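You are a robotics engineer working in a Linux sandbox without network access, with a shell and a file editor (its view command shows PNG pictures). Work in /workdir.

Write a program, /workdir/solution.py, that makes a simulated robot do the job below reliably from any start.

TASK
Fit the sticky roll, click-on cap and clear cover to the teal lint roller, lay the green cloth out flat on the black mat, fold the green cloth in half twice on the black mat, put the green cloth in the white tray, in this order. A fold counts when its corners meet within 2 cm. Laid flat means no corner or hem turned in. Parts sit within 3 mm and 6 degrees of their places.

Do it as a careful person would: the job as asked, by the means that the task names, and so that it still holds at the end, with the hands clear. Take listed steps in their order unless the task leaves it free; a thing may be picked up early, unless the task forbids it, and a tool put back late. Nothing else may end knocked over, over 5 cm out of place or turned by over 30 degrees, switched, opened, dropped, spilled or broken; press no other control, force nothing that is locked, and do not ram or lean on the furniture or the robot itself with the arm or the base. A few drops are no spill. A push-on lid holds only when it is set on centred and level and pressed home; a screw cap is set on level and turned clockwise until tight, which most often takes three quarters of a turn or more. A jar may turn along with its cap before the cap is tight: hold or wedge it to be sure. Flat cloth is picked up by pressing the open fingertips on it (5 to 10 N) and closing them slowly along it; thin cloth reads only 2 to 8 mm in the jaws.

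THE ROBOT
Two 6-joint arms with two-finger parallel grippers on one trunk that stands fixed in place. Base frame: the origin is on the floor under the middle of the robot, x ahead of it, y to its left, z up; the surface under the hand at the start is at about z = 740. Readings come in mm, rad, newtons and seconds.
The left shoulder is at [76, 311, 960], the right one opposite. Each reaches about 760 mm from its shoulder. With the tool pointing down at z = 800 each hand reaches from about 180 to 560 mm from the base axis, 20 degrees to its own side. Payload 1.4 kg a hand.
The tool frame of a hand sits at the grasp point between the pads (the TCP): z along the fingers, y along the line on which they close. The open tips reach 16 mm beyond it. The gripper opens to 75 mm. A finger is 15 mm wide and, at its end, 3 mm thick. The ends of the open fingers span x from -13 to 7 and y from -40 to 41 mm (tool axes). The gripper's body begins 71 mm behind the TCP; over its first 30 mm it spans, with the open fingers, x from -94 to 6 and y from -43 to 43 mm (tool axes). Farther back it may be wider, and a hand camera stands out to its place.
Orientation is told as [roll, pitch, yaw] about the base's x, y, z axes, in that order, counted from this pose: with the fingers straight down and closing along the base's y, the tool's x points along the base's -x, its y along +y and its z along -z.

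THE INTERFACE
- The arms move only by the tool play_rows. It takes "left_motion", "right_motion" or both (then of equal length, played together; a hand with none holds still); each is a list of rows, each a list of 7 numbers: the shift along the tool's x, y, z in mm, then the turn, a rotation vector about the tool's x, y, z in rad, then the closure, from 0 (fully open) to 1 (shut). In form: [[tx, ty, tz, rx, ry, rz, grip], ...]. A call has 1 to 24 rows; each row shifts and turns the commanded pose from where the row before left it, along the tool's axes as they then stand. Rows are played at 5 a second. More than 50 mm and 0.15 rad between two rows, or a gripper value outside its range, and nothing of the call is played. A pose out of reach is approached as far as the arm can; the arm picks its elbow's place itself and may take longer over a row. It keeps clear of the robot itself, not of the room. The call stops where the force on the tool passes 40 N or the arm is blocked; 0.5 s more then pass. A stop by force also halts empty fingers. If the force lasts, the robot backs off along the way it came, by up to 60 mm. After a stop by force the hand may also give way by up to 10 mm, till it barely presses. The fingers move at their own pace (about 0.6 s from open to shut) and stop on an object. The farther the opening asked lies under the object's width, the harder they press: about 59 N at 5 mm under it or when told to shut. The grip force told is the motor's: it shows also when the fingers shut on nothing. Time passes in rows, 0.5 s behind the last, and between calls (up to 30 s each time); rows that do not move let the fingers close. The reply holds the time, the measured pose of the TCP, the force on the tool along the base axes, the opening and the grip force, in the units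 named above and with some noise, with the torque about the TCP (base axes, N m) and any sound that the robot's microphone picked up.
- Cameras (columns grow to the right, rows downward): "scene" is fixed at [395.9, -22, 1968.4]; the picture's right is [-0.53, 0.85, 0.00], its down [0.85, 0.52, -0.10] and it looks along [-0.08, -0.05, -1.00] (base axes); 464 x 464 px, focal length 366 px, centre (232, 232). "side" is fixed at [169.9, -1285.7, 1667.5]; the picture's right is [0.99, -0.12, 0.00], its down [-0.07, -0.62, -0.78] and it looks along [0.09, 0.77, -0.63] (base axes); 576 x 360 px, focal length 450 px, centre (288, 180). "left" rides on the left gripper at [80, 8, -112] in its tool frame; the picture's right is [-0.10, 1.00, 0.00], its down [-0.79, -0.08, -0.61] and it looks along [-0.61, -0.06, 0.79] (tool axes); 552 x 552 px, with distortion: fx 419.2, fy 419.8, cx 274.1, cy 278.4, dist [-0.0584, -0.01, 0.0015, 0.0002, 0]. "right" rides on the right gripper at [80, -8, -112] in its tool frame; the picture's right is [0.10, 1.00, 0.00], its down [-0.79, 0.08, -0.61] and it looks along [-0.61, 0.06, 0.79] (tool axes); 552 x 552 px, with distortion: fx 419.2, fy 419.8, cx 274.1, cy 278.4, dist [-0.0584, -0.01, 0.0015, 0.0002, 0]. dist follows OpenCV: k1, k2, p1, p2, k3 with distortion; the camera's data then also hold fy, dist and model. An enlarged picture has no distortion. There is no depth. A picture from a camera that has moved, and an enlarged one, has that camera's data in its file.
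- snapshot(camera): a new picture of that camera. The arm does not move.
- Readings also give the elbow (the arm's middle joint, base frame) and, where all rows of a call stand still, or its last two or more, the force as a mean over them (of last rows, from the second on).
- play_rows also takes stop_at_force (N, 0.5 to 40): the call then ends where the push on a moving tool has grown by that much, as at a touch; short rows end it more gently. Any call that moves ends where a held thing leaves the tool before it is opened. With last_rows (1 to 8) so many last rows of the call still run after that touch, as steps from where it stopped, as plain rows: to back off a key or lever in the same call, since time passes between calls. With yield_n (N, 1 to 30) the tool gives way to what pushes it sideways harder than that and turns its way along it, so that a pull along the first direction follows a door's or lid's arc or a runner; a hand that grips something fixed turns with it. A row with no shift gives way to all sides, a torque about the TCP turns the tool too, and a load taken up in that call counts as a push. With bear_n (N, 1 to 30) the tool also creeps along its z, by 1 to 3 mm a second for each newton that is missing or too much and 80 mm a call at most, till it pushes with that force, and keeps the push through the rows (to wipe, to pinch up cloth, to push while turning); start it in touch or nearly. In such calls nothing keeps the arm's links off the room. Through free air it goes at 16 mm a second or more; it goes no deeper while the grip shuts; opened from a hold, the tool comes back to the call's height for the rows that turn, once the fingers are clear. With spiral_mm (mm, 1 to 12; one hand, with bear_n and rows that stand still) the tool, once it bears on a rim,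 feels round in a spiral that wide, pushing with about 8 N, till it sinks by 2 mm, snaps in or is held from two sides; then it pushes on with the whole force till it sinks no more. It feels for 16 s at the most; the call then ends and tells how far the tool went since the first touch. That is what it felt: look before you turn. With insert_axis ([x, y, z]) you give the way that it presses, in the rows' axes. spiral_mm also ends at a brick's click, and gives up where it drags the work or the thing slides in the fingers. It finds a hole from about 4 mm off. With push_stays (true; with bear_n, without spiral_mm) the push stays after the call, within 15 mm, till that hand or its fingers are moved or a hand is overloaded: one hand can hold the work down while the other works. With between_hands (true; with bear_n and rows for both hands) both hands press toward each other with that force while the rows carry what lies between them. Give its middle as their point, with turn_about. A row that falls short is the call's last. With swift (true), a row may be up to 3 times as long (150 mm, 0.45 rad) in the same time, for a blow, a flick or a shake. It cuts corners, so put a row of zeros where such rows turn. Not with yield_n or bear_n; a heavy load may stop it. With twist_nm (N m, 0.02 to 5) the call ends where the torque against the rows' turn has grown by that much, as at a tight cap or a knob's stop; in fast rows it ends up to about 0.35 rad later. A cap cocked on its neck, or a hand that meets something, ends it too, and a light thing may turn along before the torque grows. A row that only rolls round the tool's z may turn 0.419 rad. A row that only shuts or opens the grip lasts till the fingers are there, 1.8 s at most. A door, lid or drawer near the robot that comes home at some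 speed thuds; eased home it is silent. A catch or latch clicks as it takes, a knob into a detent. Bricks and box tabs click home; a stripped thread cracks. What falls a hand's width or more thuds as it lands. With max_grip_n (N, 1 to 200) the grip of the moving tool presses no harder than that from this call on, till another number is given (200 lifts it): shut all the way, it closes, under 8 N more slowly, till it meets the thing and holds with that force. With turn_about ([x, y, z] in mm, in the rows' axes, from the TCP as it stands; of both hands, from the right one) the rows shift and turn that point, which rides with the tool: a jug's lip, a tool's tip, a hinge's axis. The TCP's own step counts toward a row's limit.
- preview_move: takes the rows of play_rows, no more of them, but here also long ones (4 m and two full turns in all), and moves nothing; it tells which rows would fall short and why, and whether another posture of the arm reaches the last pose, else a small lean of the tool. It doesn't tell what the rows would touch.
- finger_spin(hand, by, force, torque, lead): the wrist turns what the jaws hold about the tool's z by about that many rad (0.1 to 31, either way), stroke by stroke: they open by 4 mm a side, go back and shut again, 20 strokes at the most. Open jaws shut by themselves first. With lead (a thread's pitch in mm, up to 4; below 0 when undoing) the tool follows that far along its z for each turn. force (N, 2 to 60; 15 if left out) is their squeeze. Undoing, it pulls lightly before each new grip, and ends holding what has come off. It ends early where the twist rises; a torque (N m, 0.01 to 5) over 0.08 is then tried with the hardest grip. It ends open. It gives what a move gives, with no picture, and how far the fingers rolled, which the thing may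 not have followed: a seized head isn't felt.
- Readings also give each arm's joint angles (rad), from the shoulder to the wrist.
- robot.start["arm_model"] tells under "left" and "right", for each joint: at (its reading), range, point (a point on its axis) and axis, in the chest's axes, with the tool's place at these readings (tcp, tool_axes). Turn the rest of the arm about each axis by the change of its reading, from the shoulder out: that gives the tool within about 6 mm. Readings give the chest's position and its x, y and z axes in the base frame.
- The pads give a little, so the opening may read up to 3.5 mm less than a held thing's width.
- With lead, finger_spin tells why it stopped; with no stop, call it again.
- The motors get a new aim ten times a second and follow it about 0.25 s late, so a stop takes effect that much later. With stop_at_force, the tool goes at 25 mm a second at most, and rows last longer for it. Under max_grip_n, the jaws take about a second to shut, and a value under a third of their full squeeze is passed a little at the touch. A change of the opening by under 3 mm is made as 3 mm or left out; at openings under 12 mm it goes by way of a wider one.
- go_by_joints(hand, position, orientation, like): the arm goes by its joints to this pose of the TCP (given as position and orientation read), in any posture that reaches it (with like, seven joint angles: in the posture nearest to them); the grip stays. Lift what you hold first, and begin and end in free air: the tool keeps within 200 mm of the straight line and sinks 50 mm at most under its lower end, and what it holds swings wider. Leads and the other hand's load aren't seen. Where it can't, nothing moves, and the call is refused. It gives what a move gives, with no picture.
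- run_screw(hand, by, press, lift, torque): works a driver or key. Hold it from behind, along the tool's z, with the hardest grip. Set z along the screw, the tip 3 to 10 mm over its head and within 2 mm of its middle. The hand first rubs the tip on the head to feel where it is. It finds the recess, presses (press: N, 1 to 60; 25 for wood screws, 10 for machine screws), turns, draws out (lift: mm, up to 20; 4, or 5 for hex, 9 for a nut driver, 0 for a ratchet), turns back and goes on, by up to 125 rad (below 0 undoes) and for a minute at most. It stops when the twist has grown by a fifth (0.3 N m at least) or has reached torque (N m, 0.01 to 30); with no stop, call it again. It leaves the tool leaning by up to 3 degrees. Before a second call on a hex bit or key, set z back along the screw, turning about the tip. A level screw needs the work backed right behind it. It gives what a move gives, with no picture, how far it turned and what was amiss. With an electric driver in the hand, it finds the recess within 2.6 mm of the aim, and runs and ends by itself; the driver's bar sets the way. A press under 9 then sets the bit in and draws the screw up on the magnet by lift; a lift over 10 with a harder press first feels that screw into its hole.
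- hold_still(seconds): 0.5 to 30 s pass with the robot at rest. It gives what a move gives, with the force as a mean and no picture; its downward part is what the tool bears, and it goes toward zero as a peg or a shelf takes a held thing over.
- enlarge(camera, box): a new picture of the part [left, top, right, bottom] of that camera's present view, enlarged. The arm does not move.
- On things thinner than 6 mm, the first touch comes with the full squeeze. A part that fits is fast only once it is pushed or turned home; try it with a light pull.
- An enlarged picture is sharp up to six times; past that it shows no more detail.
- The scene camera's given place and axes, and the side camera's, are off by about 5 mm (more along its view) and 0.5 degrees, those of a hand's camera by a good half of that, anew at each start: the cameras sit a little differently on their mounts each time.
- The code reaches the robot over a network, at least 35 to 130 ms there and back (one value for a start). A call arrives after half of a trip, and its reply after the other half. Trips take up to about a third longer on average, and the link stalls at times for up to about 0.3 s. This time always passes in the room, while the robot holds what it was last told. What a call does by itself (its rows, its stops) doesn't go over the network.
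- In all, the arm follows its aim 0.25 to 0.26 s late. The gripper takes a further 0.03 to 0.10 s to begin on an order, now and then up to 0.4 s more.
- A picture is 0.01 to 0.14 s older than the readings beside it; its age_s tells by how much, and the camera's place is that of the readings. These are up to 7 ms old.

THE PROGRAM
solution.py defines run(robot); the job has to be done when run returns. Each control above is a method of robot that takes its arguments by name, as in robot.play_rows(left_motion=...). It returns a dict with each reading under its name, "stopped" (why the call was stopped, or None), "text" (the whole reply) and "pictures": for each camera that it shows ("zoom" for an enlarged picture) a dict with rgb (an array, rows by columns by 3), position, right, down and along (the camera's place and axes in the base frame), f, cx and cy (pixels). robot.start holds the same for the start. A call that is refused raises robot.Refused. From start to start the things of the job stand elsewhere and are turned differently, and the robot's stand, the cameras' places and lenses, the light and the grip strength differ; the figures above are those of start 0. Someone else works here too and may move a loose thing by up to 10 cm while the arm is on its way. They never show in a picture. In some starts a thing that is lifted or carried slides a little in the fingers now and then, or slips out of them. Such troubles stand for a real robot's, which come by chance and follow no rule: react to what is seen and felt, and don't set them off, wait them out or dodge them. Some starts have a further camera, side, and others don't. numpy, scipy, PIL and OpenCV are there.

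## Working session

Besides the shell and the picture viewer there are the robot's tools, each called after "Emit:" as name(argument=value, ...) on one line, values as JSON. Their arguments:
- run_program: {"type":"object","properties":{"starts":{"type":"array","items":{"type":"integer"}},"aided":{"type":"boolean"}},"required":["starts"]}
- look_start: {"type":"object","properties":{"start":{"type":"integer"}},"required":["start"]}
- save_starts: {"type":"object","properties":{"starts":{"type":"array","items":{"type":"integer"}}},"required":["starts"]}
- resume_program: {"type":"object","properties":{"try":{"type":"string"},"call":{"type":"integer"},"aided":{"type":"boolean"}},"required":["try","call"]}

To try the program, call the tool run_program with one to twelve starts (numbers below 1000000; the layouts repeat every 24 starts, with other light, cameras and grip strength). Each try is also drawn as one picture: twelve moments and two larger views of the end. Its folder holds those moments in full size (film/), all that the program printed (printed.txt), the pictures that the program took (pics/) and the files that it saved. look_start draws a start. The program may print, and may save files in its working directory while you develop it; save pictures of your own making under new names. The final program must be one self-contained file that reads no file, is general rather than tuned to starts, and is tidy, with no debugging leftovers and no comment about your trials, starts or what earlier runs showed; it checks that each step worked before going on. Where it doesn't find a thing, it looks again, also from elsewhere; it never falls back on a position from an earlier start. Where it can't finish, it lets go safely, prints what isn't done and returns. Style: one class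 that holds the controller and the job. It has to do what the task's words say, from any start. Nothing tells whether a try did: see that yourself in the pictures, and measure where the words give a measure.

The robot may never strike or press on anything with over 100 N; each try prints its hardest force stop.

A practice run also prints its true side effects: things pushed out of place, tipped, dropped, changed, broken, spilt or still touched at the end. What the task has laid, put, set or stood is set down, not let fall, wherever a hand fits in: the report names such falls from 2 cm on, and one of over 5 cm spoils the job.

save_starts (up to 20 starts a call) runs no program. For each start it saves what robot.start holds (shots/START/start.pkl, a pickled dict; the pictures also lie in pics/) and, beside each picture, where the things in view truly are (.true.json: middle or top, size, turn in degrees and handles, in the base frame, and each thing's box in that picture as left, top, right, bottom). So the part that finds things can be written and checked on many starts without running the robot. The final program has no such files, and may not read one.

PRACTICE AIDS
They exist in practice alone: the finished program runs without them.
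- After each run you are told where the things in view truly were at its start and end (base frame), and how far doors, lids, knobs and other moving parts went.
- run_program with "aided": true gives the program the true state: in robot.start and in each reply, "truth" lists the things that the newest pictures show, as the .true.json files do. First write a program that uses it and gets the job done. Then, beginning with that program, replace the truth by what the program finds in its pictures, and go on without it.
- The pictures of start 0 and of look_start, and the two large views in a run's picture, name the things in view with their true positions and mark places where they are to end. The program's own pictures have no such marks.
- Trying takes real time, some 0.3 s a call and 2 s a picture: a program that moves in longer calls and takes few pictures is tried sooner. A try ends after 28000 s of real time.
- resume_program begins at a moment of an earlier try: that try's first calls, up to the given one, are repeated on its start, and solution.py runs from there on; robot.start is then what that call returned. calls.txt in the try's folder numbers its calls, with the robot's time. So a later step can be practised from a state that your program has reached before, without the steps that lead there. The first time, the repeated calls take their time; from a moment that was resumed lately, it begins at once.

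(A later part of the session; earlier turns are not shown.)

```bash
cd /workdir && wc -l src/* && cat build.sh && cat src/a_head.py
```

```text
   359 src/a_head.py
   209 src/b_parts.py
   157 src/b_shape.py
   422 src/c_ctrl.py
   352 src/d_roller.py
   363 src/e_cloth.py
  1862 total
#!/bin/bash
# usage: build.sh [experiment file [checkpoint]]
cd /workdir
if [ -n "$1" ]; then cat src/[a-y]_*.py dev/dbg.py "$1" > solution.py
 if [ -n "$2" ]; then python3 -c "
import sys,base64,zlib,pickle
b=open('$2','rb').read(); print('RESUME=',base64.b64encode(zlib.compress(b))); print('resume at call',pickle.loads(b)['n'],file=sys.stderr)" >> solution.py; else echo "RESUME=None" >> solution.py; fi
else cat src/[a-z]_*.py > solution.py; fi
python3 -m py_compile solution.py && date
"""Assembles a lint roller, then spreads, folds and stows a cloth with two soft arms.

Lengths are in mm, angles in rad, poses are 4 x 4 matrices in the base frame.
"""
import itertools

import cv2
import numpy as np
from scipy import ndimage, optimize
from scipy.spatial.transform import Rotation

deg = np.radians
UP = np.array([0.0, 0.0, 1.0])
HANDS = ("left", "right")
SIDE = {"left": 1.0, "right": -1.0}
OTHER = {"left": "right", "right": "left"}

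# The arms. Joint order: base, shoulder, elbow, wrist pitch, wrist yaw, roll.
TOOL_DOWN = np.diag([-1.0, 1.0, -1.0])
TOOL_AHEAD = np.array([[0.0, 0.0, 1.0], [0.0, 1.0, 0.0], [-1.0, 0.0, 0.0]])
LINKS = np.array([[20.0, 0, 0], [0, 0, 264.0], [245.0, 0, 60.0], [74.0, 0, 0]])
WRIST_TO_TCP = np.array([44.0, 0.0, 166.3])
JOINT_LOW = np.array([-2.4, -0.55, -1.10, -1.47, -1.45, -1.98])
JOINT_HIGH = np.array([2.4, 2.0, 1.40, 1.47, 1.45, 1.98])
STIFFNESS = np.array([75e3, 75e3, 75e3, 17e3, 17e3, 17e3])  # N mm per rad
FRICTION_LAG = deg([0.25, 0.72, 0.42, 0.35, 0.30, 0.32])
MOTOR_PLAY = deg([0.16, 0.05, 0.01, 0.02, 0.06, 0.04])  # the link trails the motor
WEIGHT_PLAY = deg([0.0, 0.05, 0.0, 0.13, 0.08, 0.07])  # the link hangs on one flank of its gears
FLEX = deg([0.0, 0.05, 0.0, 0.25, 0.36, 0.0])  # per N m
OPENING = 75.0
TIP = 16.0
PINCH = 40.0  # the opening from which cloth is pinched
GENTLE_GRIP, FIRM_GRIP = 10.0, 28.0  # N

# Straight pieces of a finger's outline as its camera sees it: two ends and the way outward,
# each as (x, distance from the pad's face, z).
FINGER_EDGES = np.array([
    [[4.6, 0.4, 16.0], [4.6, 1.2, 16.0], [1, 0, 1]],
    [[4.0, 4.7, 12.0], [5.0, 7.4, -8.0], [0, 1, 0]],
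    [[6.0, 10.1, -19.0], [6.0, 19.8, -42.0], [0, 1, 0]],
    [[-2.9, 0.0, 14.5], [-7.0, 0.0, 11.0], [0, -1, 0]],
    [[-15.9, 0.0, 1.0], [-37.2, 0.0, -32.0], [0, -1, 0]]])

TABLE = 740.0
MAT_SIZE = np.array([440.0, 490.0])
CLOTH_SIDE = 315.0
INSET = 14.0  # how far inside its edges the cloth is pinched
SPRING = 47.0  # how far beyond the fingertips a folded end of two layers comes to lie
# Distance ahead and height of the fingertips as they lay the hanging cloth down. The way is flat
# where the lower hem touches, so that the hem trails and is not tucked under.
LAYING = ((380, 335), (380, 300), (355, 290), (330, 280), (305, 270), (280, 255), (250, 230), (35, 17), (0, 5))
FINE = 4  # points of a joint path between two stations
SQUARE = np.array([[-1.0, -1.0], [1.0, -1.0], [1.0, 1.0], [-1.0, 1.0]])
TRAY_SIDE, TRAY_FLOOR, TRAY_RIM = 212.0, 4.0, 25.0
TABLE_LOW, TABLE_HIGH = np.array([-240.0, -560.0]), np.array([450.0, 900.0])  # from the mat's middle


class Trouble(Exception):
    """A step of the job could not be done."""


# ---------------------------------------------------------------- geometry

def unit(vectors):
    vectors = np.asarray(vectors, float)
    return vectors / np.maximum(np.linalg.norm(vectors, axis=-1, keepdims=True), 1e-9)


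def turn(axis, angle):
    """Rotation matrices about the x, y or z axis (0, 1, 2)."""
    angle = np.asarray(angle, float)
    i, j = (axis + 1) % 3, (axis + 2) % 3
    matrix = np.zeros(angle.shape + (3, 3))
    matrix[..., axis, axis] = 1.0
    matrix[..., i, i] = matrix[..., j, j] = np.cos(angle)
    matrix[..., j, i] = np.sin(angle)
    matrix[..., i, j] = -np.sin(angle)
    return matrix


def make_pose(position, rotation):
    position, rotation = np.asarray(position, float), np.asarray(rotation, float)
    pose = np.zeros(np.broadcast_shapes(position.shape[:-1], rotation.shape[:-2]) + (4, 4))
    pose[..., :3, :3], pose[..., :3, 3], pose[..., 3, 3] = rotation, position, 1.0
    return pose


def small_pose(shift_and_turn):
    return make_pose(shift_and_turn[..., :3], Rotation.from_rotvec(shift_and_turn[..., 3:]).as_matrix())


def tool_pose(position, yaw, tilt, roll=0.0):
    """The tool at a point, its fingers leaning by `tilt` from straight down toward `yaw`."""
    return make_pose(position, turn(2, yaw) @ turn(1, -np.asarray(tilt)) @ turn(0, roll) @ TOOL_DOWN)


def shifted(pose, shift):
    return make_pose(pose[..., :3, 3] + shift, pose[..., :3, :3])


def backed(pose, distance):
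    """A tool pose drawn back along the fingers."""
    return shifted(pose, -distance * pose[..., :3, 2])


def transform(pose, points):
    return np.asarray(points, float) @ np.swapaxes(pose[..., :3, :3], -1, -2) + pose[..., None, :3, 3]


def rotation_between(start, end):
    """The rotation vector from one pose to another, in the axes of the first."""
    return Rotation.from_matrix(start[:3, :3].T @ end[:3, :3]).as_rotvec()


def blend(start, end, fractions):
    """Poses on the straight way between two poses."""
    fractions = np.asarray(fractions, float)[:, None]
    turns = Rotation.from_rotvec(fractions * rotation_between(start, end)).as_matrix()
    return make_pose(start[:3, 3] + fractions * (end[:3, 3] - start[:3, 3]), start[:3, :3] @ turns)


def along_polyline(corners, fractions):
    """Points at given fractions of each side of an open polyline, with the sides' directions."""
    sides = np.diff(corners, axis=0)
    points = corners[:-1, None] + np.asarray(fractions)[None, :, None] * sides[:, None]
    return points.reshape(-1, corners.shape[1]), np.repeat(unit(sides), len(fractions), axis=0)


def resampled(path, count):
    """A path with so many points, spread evenly over those that it has."""
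    places = np.linspace(0, len(path) - 1, count)
    return np.column_stack([np.interp(places, np.arange(len(path)), column) for column in np.transpose(path)])


def robust_fit(misfits, start, rounds=4, soft=1.5):
    """Parameters that make the misfits small, outliers aside; each is expected to be 0 +- 1."""
    values, identity = np.array(start, float), np.eye(len(start))
    for _ in range(rounds):
        base = misfits(values)
        slopes = np.column_stack([(misfits(values + 1e-3 * step) - base) / 1e-3 for step in identity])
        change = np.zeros(len(values))
        for _ in range(6):
            weighted = slopes.T / (1.0 + ((base + slopes @ change) / soft) ** 2)
            change = -np.linalg.solve(weighted @ slopes + identity, weighted @ base + values)
        values = values + change
    return values


# ---------------------------------------------------------------- kinematics

def arm_base(hand):
    return np.array([60.0, 300.0 * SIDE[hand], 960.0])


def bearing(hand, place):
    """The direction in which an arm reaches for a place."""
    away = np.asarray(place)[..., :2] - arm_base(hand)[:2]
    return np.arctan2(away[..., 1], away[..., 0])


def arm_chain(hand, joints):
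    """Tool pose, the places of base, shoulder, elbow, wrist pitch and wrist, and the joint axes."""
    joints = np.asarray(joints, float)
    swing = turn(2, joints[..., 0])
    pitches = np.cumsum(joints[..., 1:4], axis=-1)
    frames = [swing] + [swing @ turn(1, pitches[..., i]) for i in range(3)]
    places = [np.broadcast_to(arm_base(hand), joints.shape[:-1] + (3,))]
    for frame, link in zip(frames, LINKS):
        places.append(places[-1] + frame @ link)
    rotation = frames[3] @ turn(2, joints[..., 4]) @ turn(0, joints[..., 5]) @ TOOL_AHEAD
    axes = [swing[..., 2]] + [swing[..., 1]] * 3 + [frames[3][..., 2], rotation[..., 2]]
    pose = make_pose(places[4] + rotation @ WRIST_TO_TCP, rotation)
    return pose, np.stack(places, axis=-2), np.stack(axes, axis=-2)


def forward(hand, joints):
    return arm_chain(hand, joints)[0]


def inverse(hand, pose):
    """Joint angles for tool poses; a pose out of reach gives a stretched elbow."""
    rotation = pose[..., :3, :3]
    wrist = pose[..., :3, 3] - rotation @ WRIST_TO_TCP - arm_base(hand)
    swing = np.arctan2(wrist[..., 1], wrist[..., 0])
    local = turn(2, -swing) @ rotation @ TOOL_AHEAD.T
    pitch = np.arctan2(-local[..., 2, 0], local[..., 0, 0])
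    yaw = np.arcsin(np.clip(local[..., 1, 0], -1, 1))
    roll = np.arctan2(-local[..., 1, 2], local[..., 1, 1])
    out = np.hypot(wrist[..., 0], wrist[..., 1]) - LINKS[0, 0] - LINKS[3, 0] * np.cos(pitch)
    high = wrist[..., 2] + LINKS[3, 0] * np.sin(pitch)
    upper, fore = np.linalg.norm(LINKS[1:3], axis=1)
    bend = np.arccos(np.clip((out ** 2 + high ** 2 - upper ** 2 - fore ** 2) / (2 * upper * fore), -1, 1))
    shoulder = np.arctan2(out, high) - np.arctan2(fore * np.sin(bend), upper + fore * np.cos(bend))
    elbow = bend - np.arctan2(LINKS[2, 0], LINKS[2, 2])
    return np.stack([swing, shoulder, elbow, pitch - shoulder - elbow, yaw, roll], axis=-1)


def jacobian(hand, joints):
    """Shift of the TCP for each radian of each joint, one row a joint."""
    pose, places, axes = arm_chain(hand, joints)
    return np.cross(axes, pose[..., None, :3, 3] - places[..., [0, 1, 2, 3, 4, 4], :])


def sag(hand, joints):
    """How far the arm's weight turns each link away from its motor."""
    pose, places, axes = arm_chain(hand, joints)
    masses = [(places[..., 1:3, :].mean(axis=-2), 1.2, 1), (places[..., 2:4, :].mean(axis=-2), 1.0, 2),
              (places[..., 4, :], 0.85, 3), (transform(pose, [[-40, 0, -90]])[..., 0, :], 0.7, 5)]
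    torques = np.zeros(axes.shape[:-1])
    for centre, mass, last in masses:
        levers = centre[..., None, :] - places[..., [0, 1, 2, 3, 4, 4], :]
        torques += np.sum(np.cross(levers, -0.00981 * mass * UP) * axes, axis=-1) * (np.arange(6) <= last)
    return FLEX * torques + WEIGHT_PLAY * np.tanh(torques / 0.05)


def base_error(hand, shift_and_turn):
    """The motion that takes an arm from its nominal place to its true one."""
    base = arm_base(hand)
    return shifted(small_pose(shift_and_turn), base) @ make_pose(-base, np.eye(3))


def hand_spheres(width):
    """The gripper with its camera as spheres (x, y, z, radius) in the tool frame."""
    spheres = [(80, 0, -114, 22), (55, 0, -117, 11), (30, 0, -119, 9), (5, 0, -121, 9),
               (-44, 0, -115, 35), (-44, 0, -150, 35), (-44, 0, -185, 35), (-86, 0, -105, 18)]
    spheres += [(x, y, -86, 15) for x in (-8, -35, -62, -82) for y in (-31, 0, 31)]
    for z, thick, xs in ((12, 4, (2, -4)), (0, 8, (2, -12)), (-15, 12, (0, -16, -30)),
                         (-32, 18, (-3, -25, -48)), (-50, 24, (-6, -30, -55, -80)),
                         (-68, 26, (-7, -35, -62, -82))):
        spheres += [(x, side * (width + thick) / 2, z, thick / 2) for x in xs for side in (-1, 1)]
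    return np.array(spheres, float)


def arm_spheres(hand, joints, in_hand):
    """Centres and radii of spheres that cover the arm and those given in the tool frame."""
    pose, places, axes = arm_chain(hand, joints)
    shoulder, elbow, pitch, wrist = (places[..., i, :] for i in range(1, 5))
    links = [(wrist + 62 * axes[..., 4, :], 42), (pitch, 42), (elbow, 52)]
    links += [(elbow + (pitch - elbow) * t, 42) for t in (0.2, 0.4, 0.6, 0.8)]
    links += [(shoulder + (elbow - shoulder) * t, 40) for t in (0.4, 0.7)]
    centres = np.concatenate([transform(pose, in_hand[:, :3]),
                              np.stack([centre for centre, _ in links], axis=-2)], axis=-2)
    return centres, np.concatenate([in_hand[:, 3], [radius for _, radius in links]])


# ---------------------------------------------------------------- pictures

def camera_pose(picture):
    axes = np.column_stack([picture["right"], picture["down"], picture["along"]])
    return make_pose(picture["position"], Rotation.from_matrix(axes).as_matrix())


def project(view, points, pose=None):
    """Pixel places of points; those behind the camera come out far off the picture."""
    pose = view["pose"] if pose is None else pose
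    local = (np.asarray(points, float) - pose[:3, 3]) @ pose[:3, :3]
    depth = local[..., 2:]
    return np.where(depth > 5.0, view["f"] * local[..., :2] / np.maximum(depth, 5.0) + view["centre"], -1e4)


def rays(view, pixels):
    flat = (np.asarray(pixels, float) - view["centre"]) / view["f"]
    return unit(np.concatenate([flat, np.ones(flat.shape[:-1] + (1,))], axis=-1) @ view["pose"][:3, :3].T)


def at_height(view, pixels, z):
    """The points at height z that are seen at these pixels."""
    origin, directions = view["pose"][:3, 3], rays(view, pixels)
    return origin + directions * (np.asarray(z)[..., None] - origin[2]) / np.minimum(directions[..., 2:], -1e-3)


def sample(image, pixels, outside=np.nan):
    return ndimage.map_coordinates(image, [pixels[..., 1] - 0.5, pixels[..., 0] - 0.5], order=1, cval=outside)


def brightness(view, blur=1.0):
    return ndimage.gaussian_filter(np.log(view["rgb"].astype(np.float32).mean(axis=2) + 8.0), blur)


def plan_image(view, low, high, z, step):
    """The picture drawn on the level plane at height z; rows run along x, columns along y."""
    xs, ys = np.arange(low[0], high[0], step), np.arange(low[1], high[1], step)
    grid = np.stack(np.broadcast_arrays(xs[:, None], ys[None, :], z), axis=-1)
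    pixels = (project(view, grid) - 0.5).astype(np.float32)
    return cv2.remap(view["rgb"], pixels[..., 0], pixels[..., 1], cv2.INTER_LINEAR)


def outward_normals(view, points, tangents, outward):
    """Pixel places of outline points, and the outline's outward normals in the picture."""
    pixels = project(view, points)
    along = unit(project(view, points + 0.2 * tangents) - pixels)
    normals = np.column_stack([-along[:, 1], along[:, 0]])
    facing = np.sum((project(view, points + 0.2 * outward) - pixels) * normals, axis=1)
    return pixels, normals * np.where(facing < 0, -1.0, 1.0)[:, None]


def rising_edges(image, pixels, normals, reach, least, share=0.0):
    """The first rise of `image` along each normal that has a share of the steepest one there.

    Returns the places of the rises and which of them were found.
    """
    steps = np.arange(-reach, reach + 0.25, 0.5)
    profile = sample(image, pixels[:, None] + steps[None, :, None] * normals[:, None])
    rise = np.nan_to_num(profile[:, 4:] - profile[:, :-4], nan=-1.0)
    columns, rows = np.arange(rise.shape[1]), np.arange(len(rise))
    first = (rise > np.maximum(least, share * rise.max(axis=1, keepdims=True))).argmax(axis=1)[:, None]
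    peak = np.where((columns >= first) & (columns < first + 10), rise, -1.0).argmax(axis=1)
    inner = np.clip(peak, 1, len(columns) - 2)
    before, top, after = (rise[rows, inner + k] for k in (-1, 0, 1))
    found = (top > least) & (peak == inner) & (before > 0) & (after > 0)
    fine = np.clip((before - after) / (2 * np.minimum(before - 2 * top + after, -1e-6)), -1, 1)
    return pixels + (steps[inner + 2] + 0.5 * fine)[:, None] * normals, found


def finger_outline(width):
    """Points on the outline of both fingers in the tool frame, with tangents and outward ways."""
    parts = []
    for mirror in ([1, -1, 1], [1, 1, 1]):
        for edge in FINGER_EDGES:
            points, tangents = along_polyline((edge[:2] + [0, width / 2, 0]) * mirror, np.linspace(0, 1, 4))
            parts.append((points, tangents, np.tile(edge[2] * mirror, (len(points), 1))))
    return [np.concatenate(column) for column in zip(*parts)]


def mat_outline(mat, count=40):
    """Points on the edge of a mat given as (x, y, yaw), with tangents and outward ways."""
    square = np.array([[-1, -1, 0], [1, -1, 0], [1, 1, 0], [-1, 1, 0], [-1, -1, 0]]) * np.append(MAT_SIZE / 2, 0)
    corners = square @ turn(2, mat[2]).T + [mat[0], mat[1], TABLE]
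    points, tangents = along_polyline(corners, np.linspace(0.02, 0.98, count))
    return points, tangents, np.cross(tangents, UP)


def gripper_mask(view, width):
    """The pixels of a hand camera's picture that its own gripper may cover."""
    mask = np.zeros(view["rgb"].shape[:2], np.uint8)
    finger = np.array([[8, -2, 19], [8, 7, 19], [-13, -2, 11], [8, 11, -12], [-50, -2, -45],
                       [8, -2, -72], [8, 28, -50], [8, 28, -75]]) + [0, width / 2, 0]
    body = np.array([[x, y, z] for x in (-60, 8) for y in (-70, 70) for z in (-63, -105)])
    for solid in (finger, finger * [1, -1, 1], body):
        outline = cv2.convexHull(project(view, solid, view["mount"]).astype(np.int32))
        cv2.fillConvexPoly(mask, outline, 1)
    return mask


def in_sight(mask, pixels, border=4):
    """Which pixels lie in the picture and off the mask."""
    height, width = mask.shape
    inside = np.all((pixels > border) & (pixels < [width - border, height - border]), axis=-1)
    index = np.where(inside[..., None], pixels, 0).astype(int)
    return inside & (mask[index[..., 1], index[..., 0]] == 0)


def blobs(mask, least):
    """The connected patches of a mask that have at least so many pixels, largest first."""
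    _, labels, stats, _ = cv2.connectedComponentsWithStats(mask.astype(np.uint8))
    order = np.argsort(-stats[1:, cv2.CC_STAT_AREA]) + 1
    return [labels == label for label in order if stats[label, cv2.CC_STAT_AREA] >= least]
```

```bash
cd /workdir && cat src/b_shape.py
```

```text
# ---------------------------------------------------------------- the cloth's outline

def cloth_outline(view, low, high, step=1.5):
    """The outline of the cloth on the table, counterclockwise with a point each mm, or None."""
    plan = plan_image(view, low, high, TABLE + 2.0, step)
    core = tinted(plan, view["cast"], "cloth")
    if core.sum() * step ** 2 < 2000.0:
        return None
    balanced = cv2.GaussianBlur(plan.astype(np.float32), (0, 0), 0.7) / np.exp(np.insert(view["cast"], 1, 0.0))
    green = balanced[..., 1] - balanced[..., [0, 2]].max(axis=2)
    patch = blobs(ndimage.binary_dilation(core, iterations=3) & (green > 0.4 * np.median(green[core])), 1)[0]
    contour = cv2.findContours(patch.astype(np.uint8), cv2.RETR_EXTERNAL, cv2.CHAIN_APPROX_NONE)[0][0][:, 0, ::-1]
    points = ndimage.gaussian_filter1d(low + step * contour, 1.5, axis=0, mode="wrap")
    points = np.vstack([points, points[0]])[::1 if area(points) > 0 else -1]
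    way = np.append(0.0, np.cumsum(np.linalg.norm(np.diff(points, axis=0), axis=1)))
    return np.column_stack([np.interp(np.arange(way[-1]), way, column) for column in points.T])


def cross(a, b):
    return a[..., 0] * b[..., 1] - a[..., 1] * b[..., 0]


def area(outline):
    return cross(outline, np.roll(outline, -1, axis=0)).sum() / 2


def direction(vectors):
    return np.arctan2(vectors[..., 1], vectors[..., 0])


def wrapped(angles):
    return (angles + np.pi) % (2 * np.pi) - np.pi


def bends(outline, near, far):
    """By how much the outline turns left at each point, judged by the stretches before and after it."""
    before = np.roll(outline, near, axis=0) - np.roll(outline, far, axis=0)
    after = np.roll(outline, -far, axis=0) - np.roll(outline, -near, axis=0)
    return wrapped(direction(after) - direction(before))


def sharp_points(outline, least):
    """Indices of the points at which the outline turns left sharply, by at least so much."""
    bend = bends(outline, 0, 12)
    return np.flatnonzero((bend == ndimage.maximum_filter1d(bend, 25, mode="wrap")) & (bend > least))


def straight_run(outline, index, sense):
    """How far the outline goes on from a corner, forward (1) or backward (-1), till it bends off."""
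    points = outline[(index + sense * np.arange(430)) % len(outline)]
    headings = direction(points[12:] - points[:-12])
    for length in range(20, 400):
        if (abs(wrapped(headings[length] - headings[length - 14])) > deg(25)
                or abs(wrapped(headings[length] - direction(points[40] - points[4]))) > deg(35)):
            return length + 4
    return 400


def squareness(outline):
    """How much each point of the outline looks like a corner of the cloth lying flat, from 0 to 1."""
    close, wide = bends(outline, 3, 15) - deg(88), bends(outline, 4, 45) - deg(90)
    return np.exp(-(close / deg(25)) ** 2 - (wide / deg(30)) ** 2)


def inside(outline, index, depth):
    """The point that lies so far inside the outline at a corner or on an edge."""
    before, here, after = outline[(index + np.array([-35, 0, 35])) % len(outline)]
    tangents = unit([here - before, after - here])
    normals = tangents[:, ::-1] * [-1, 1]
    return here + depth * normals.sum(axis=0) / max(1.0 + normals[0] @ normals[1], 0.6)


def edge_grips(outline):
    """Pairs of points on straight stretches that begin at a square corner, as (merit, first, second).

    The points go counterclockwise. Two corners that lie a side of the cloth apart have a merit over 1.
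    """
    square, sharp, grips = squareness(outline), sharp_points(outline, deg(45)), []
    for first, second in itertools.permutations(sharp, 2):
        chord = np.linalg.norm(outline[second] - outline[first])
        if abs(chord - CLOTH_SIDE) < 22.0 and (second - first) % len(outline) < 1.06 * chord:
            merit = 2.0 * np.sqrt(square[first] * square[second]) * np.exp(-((chord - CLOTH_SIDE) / 25.0) ** 2)
            grips.append((merit, inside(outline, first, INSET), inside(outline, second, INSET)))
    for corner, sense in itertools.product(sharp, (1, -1)):
        straight = straight_run(outline, corner, sense)
        for run in np.unique(np.minimum(straight, [215, 280])) if straight > 135 else ():
            points = [inside(outline, corner, INSET), inside(outline, corner + sense * (run - 36), INSET)]
            grips.append((square[corner] * run / 320, *points[::sense]))
    return grips


def quadrangle(outline, eye, heights=(0.0, 0.0, 0.0, 0.0)):
    """The corners (near left, near right, far right, far left) of four straight sides fitted to an outline.

    `heights` tells how high over the table the near, right, far and left side are seen.
    Also returns by how much the outline strays from the sides or misses a corner.
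    """
    box = cv2.boxPoints(cv2.minAreaRect(outline.astype(np.float32))).astype(float)
    box = box[np.argsort((direction(box - box.mean(axis=0)) - np.pi / 2) % (2 * np.pi))]
    ends = [np.argmax(outline @ (corner - box.mean(axis=0))) for corner in box]
    middles, normals, lowered, stray = [], [], [], 0.0
    for start, end, height in zip(ends, np.roll(ends, -1), heights):
        side = outline[(start + np.arange((end - start) % len(outline) + 1)) % len(outline)]
        side = side + (eye[:2] - side) * height / (eye[2] - TABLE)
        inner = side[len(side) // 20:len(side) - len(side) // 20]
        middles.append(inner.mean(axis=0))
        normals.append(np.linalg.eigh((inner - middles[-1]).T @ (inner - middles[-1]))[1][:, 0])
        stray = max(stray, np.abs((inner - middles[-1]) @ normals[-1]).max())
        lowered.append(side)
    offsets, lowered = np.sum(np.multiply(middles, normals), axis=1), np.vstack(lowered)
    corners = np.array([np.linalg.lstsq([normals[i - 1], normals[i]], offsets[[i - 1, i]], rcond=None)[0] for i in range(4)])
    return corners, max(stray, np.linalg.norm(lowered[:, None] - corners, axis=2).min(axis=0).max())


def side_lengths(corners):
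    return np.linalg.norm(np.roll(corners, -1, axis=0) - corners, axis=1)


def cloth_axes(corners):
    """The ways ahead and to the left along the sides of a quadrangle."""
    return unit([corners[2] + corners[3] - corners[0] - corners[1], corners[0] + corners[3] - corners[1] - corners[2]])


def find_tray(view, low, high, step=2.0):
    """Place and turn (x, y, yaw) of the tray's rim, a thin bright square, or None."""
    grey = np.log(plan_image(view, low, high, TABLE + TRAY_RIM, step).astype(np.float32).mean(axis=2) + 12.0)
    bright = np.tanh((cv2.GaussianBlur(grey, (0, 0), 1.0 / step) - cv2.medianBlur(grey, 5)) / 0.04)
    grid, best = np.moveaxis(np.mgrid[-144:145:step, -144:145:step], 0, -1), (0.12, None)
    for yaw in deg(np.arange(-44, 46, 2)):
        scores = []
        for facing in yaw + np.arange(4) * np.pi / 2:
            across, along = np.moveaxis(grid @ turn(2, facing)[:2, :2], -1, 0)
            rim = np.exp(-((across - TRAY_SIDE / 2) / 2.5) ** 2) * (np.abs(along) < 0.42 * TRAY_SIDE)
            scores.append(cv2.filter2D(bright, -1, np.float32(rim / rim.sum()), borderType=cv2.BORDER_CONSTANT))
        score = (np.mean(scores, axis=0) + np.min(scores, axis=0)) / 2
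        if score.max() > best[0]:
            best = score.max(), np.append(low + step * np.array(np.unravel_index(score.argmax(), score.shape)), yaw)
    return best[1]


def fold_arc(start, end, rise, last_height):
    """The way of the fingertips that turn a half of the cloth over from one point to another."""
    shares = np.array([0.0, 0.0, 0.3, 0.55, 0.85, 1.0])
    heights = np.array([0.0, 0.0, 0.33, 0.38, 0.2, 0.0]) * rise * np.linalg.norm(end - start)
    heights += TABLE + np.array([2.0, 20.0, 2.0, 2.0, 2.0, last_height])
    return np.column_stack([start + np.outer(shares, end - start), heights, shares])


def tip_pose(tips, rotation):
    """The tool with the middle between its fingertips at a point."""
    return make_pose(tips - rotation @ [1.5, 0.0, TIP], rotation)


def fingertips(pose):
    return transform(pose, [[1.5, 0.0, TIP]])[..., 0, :]
```

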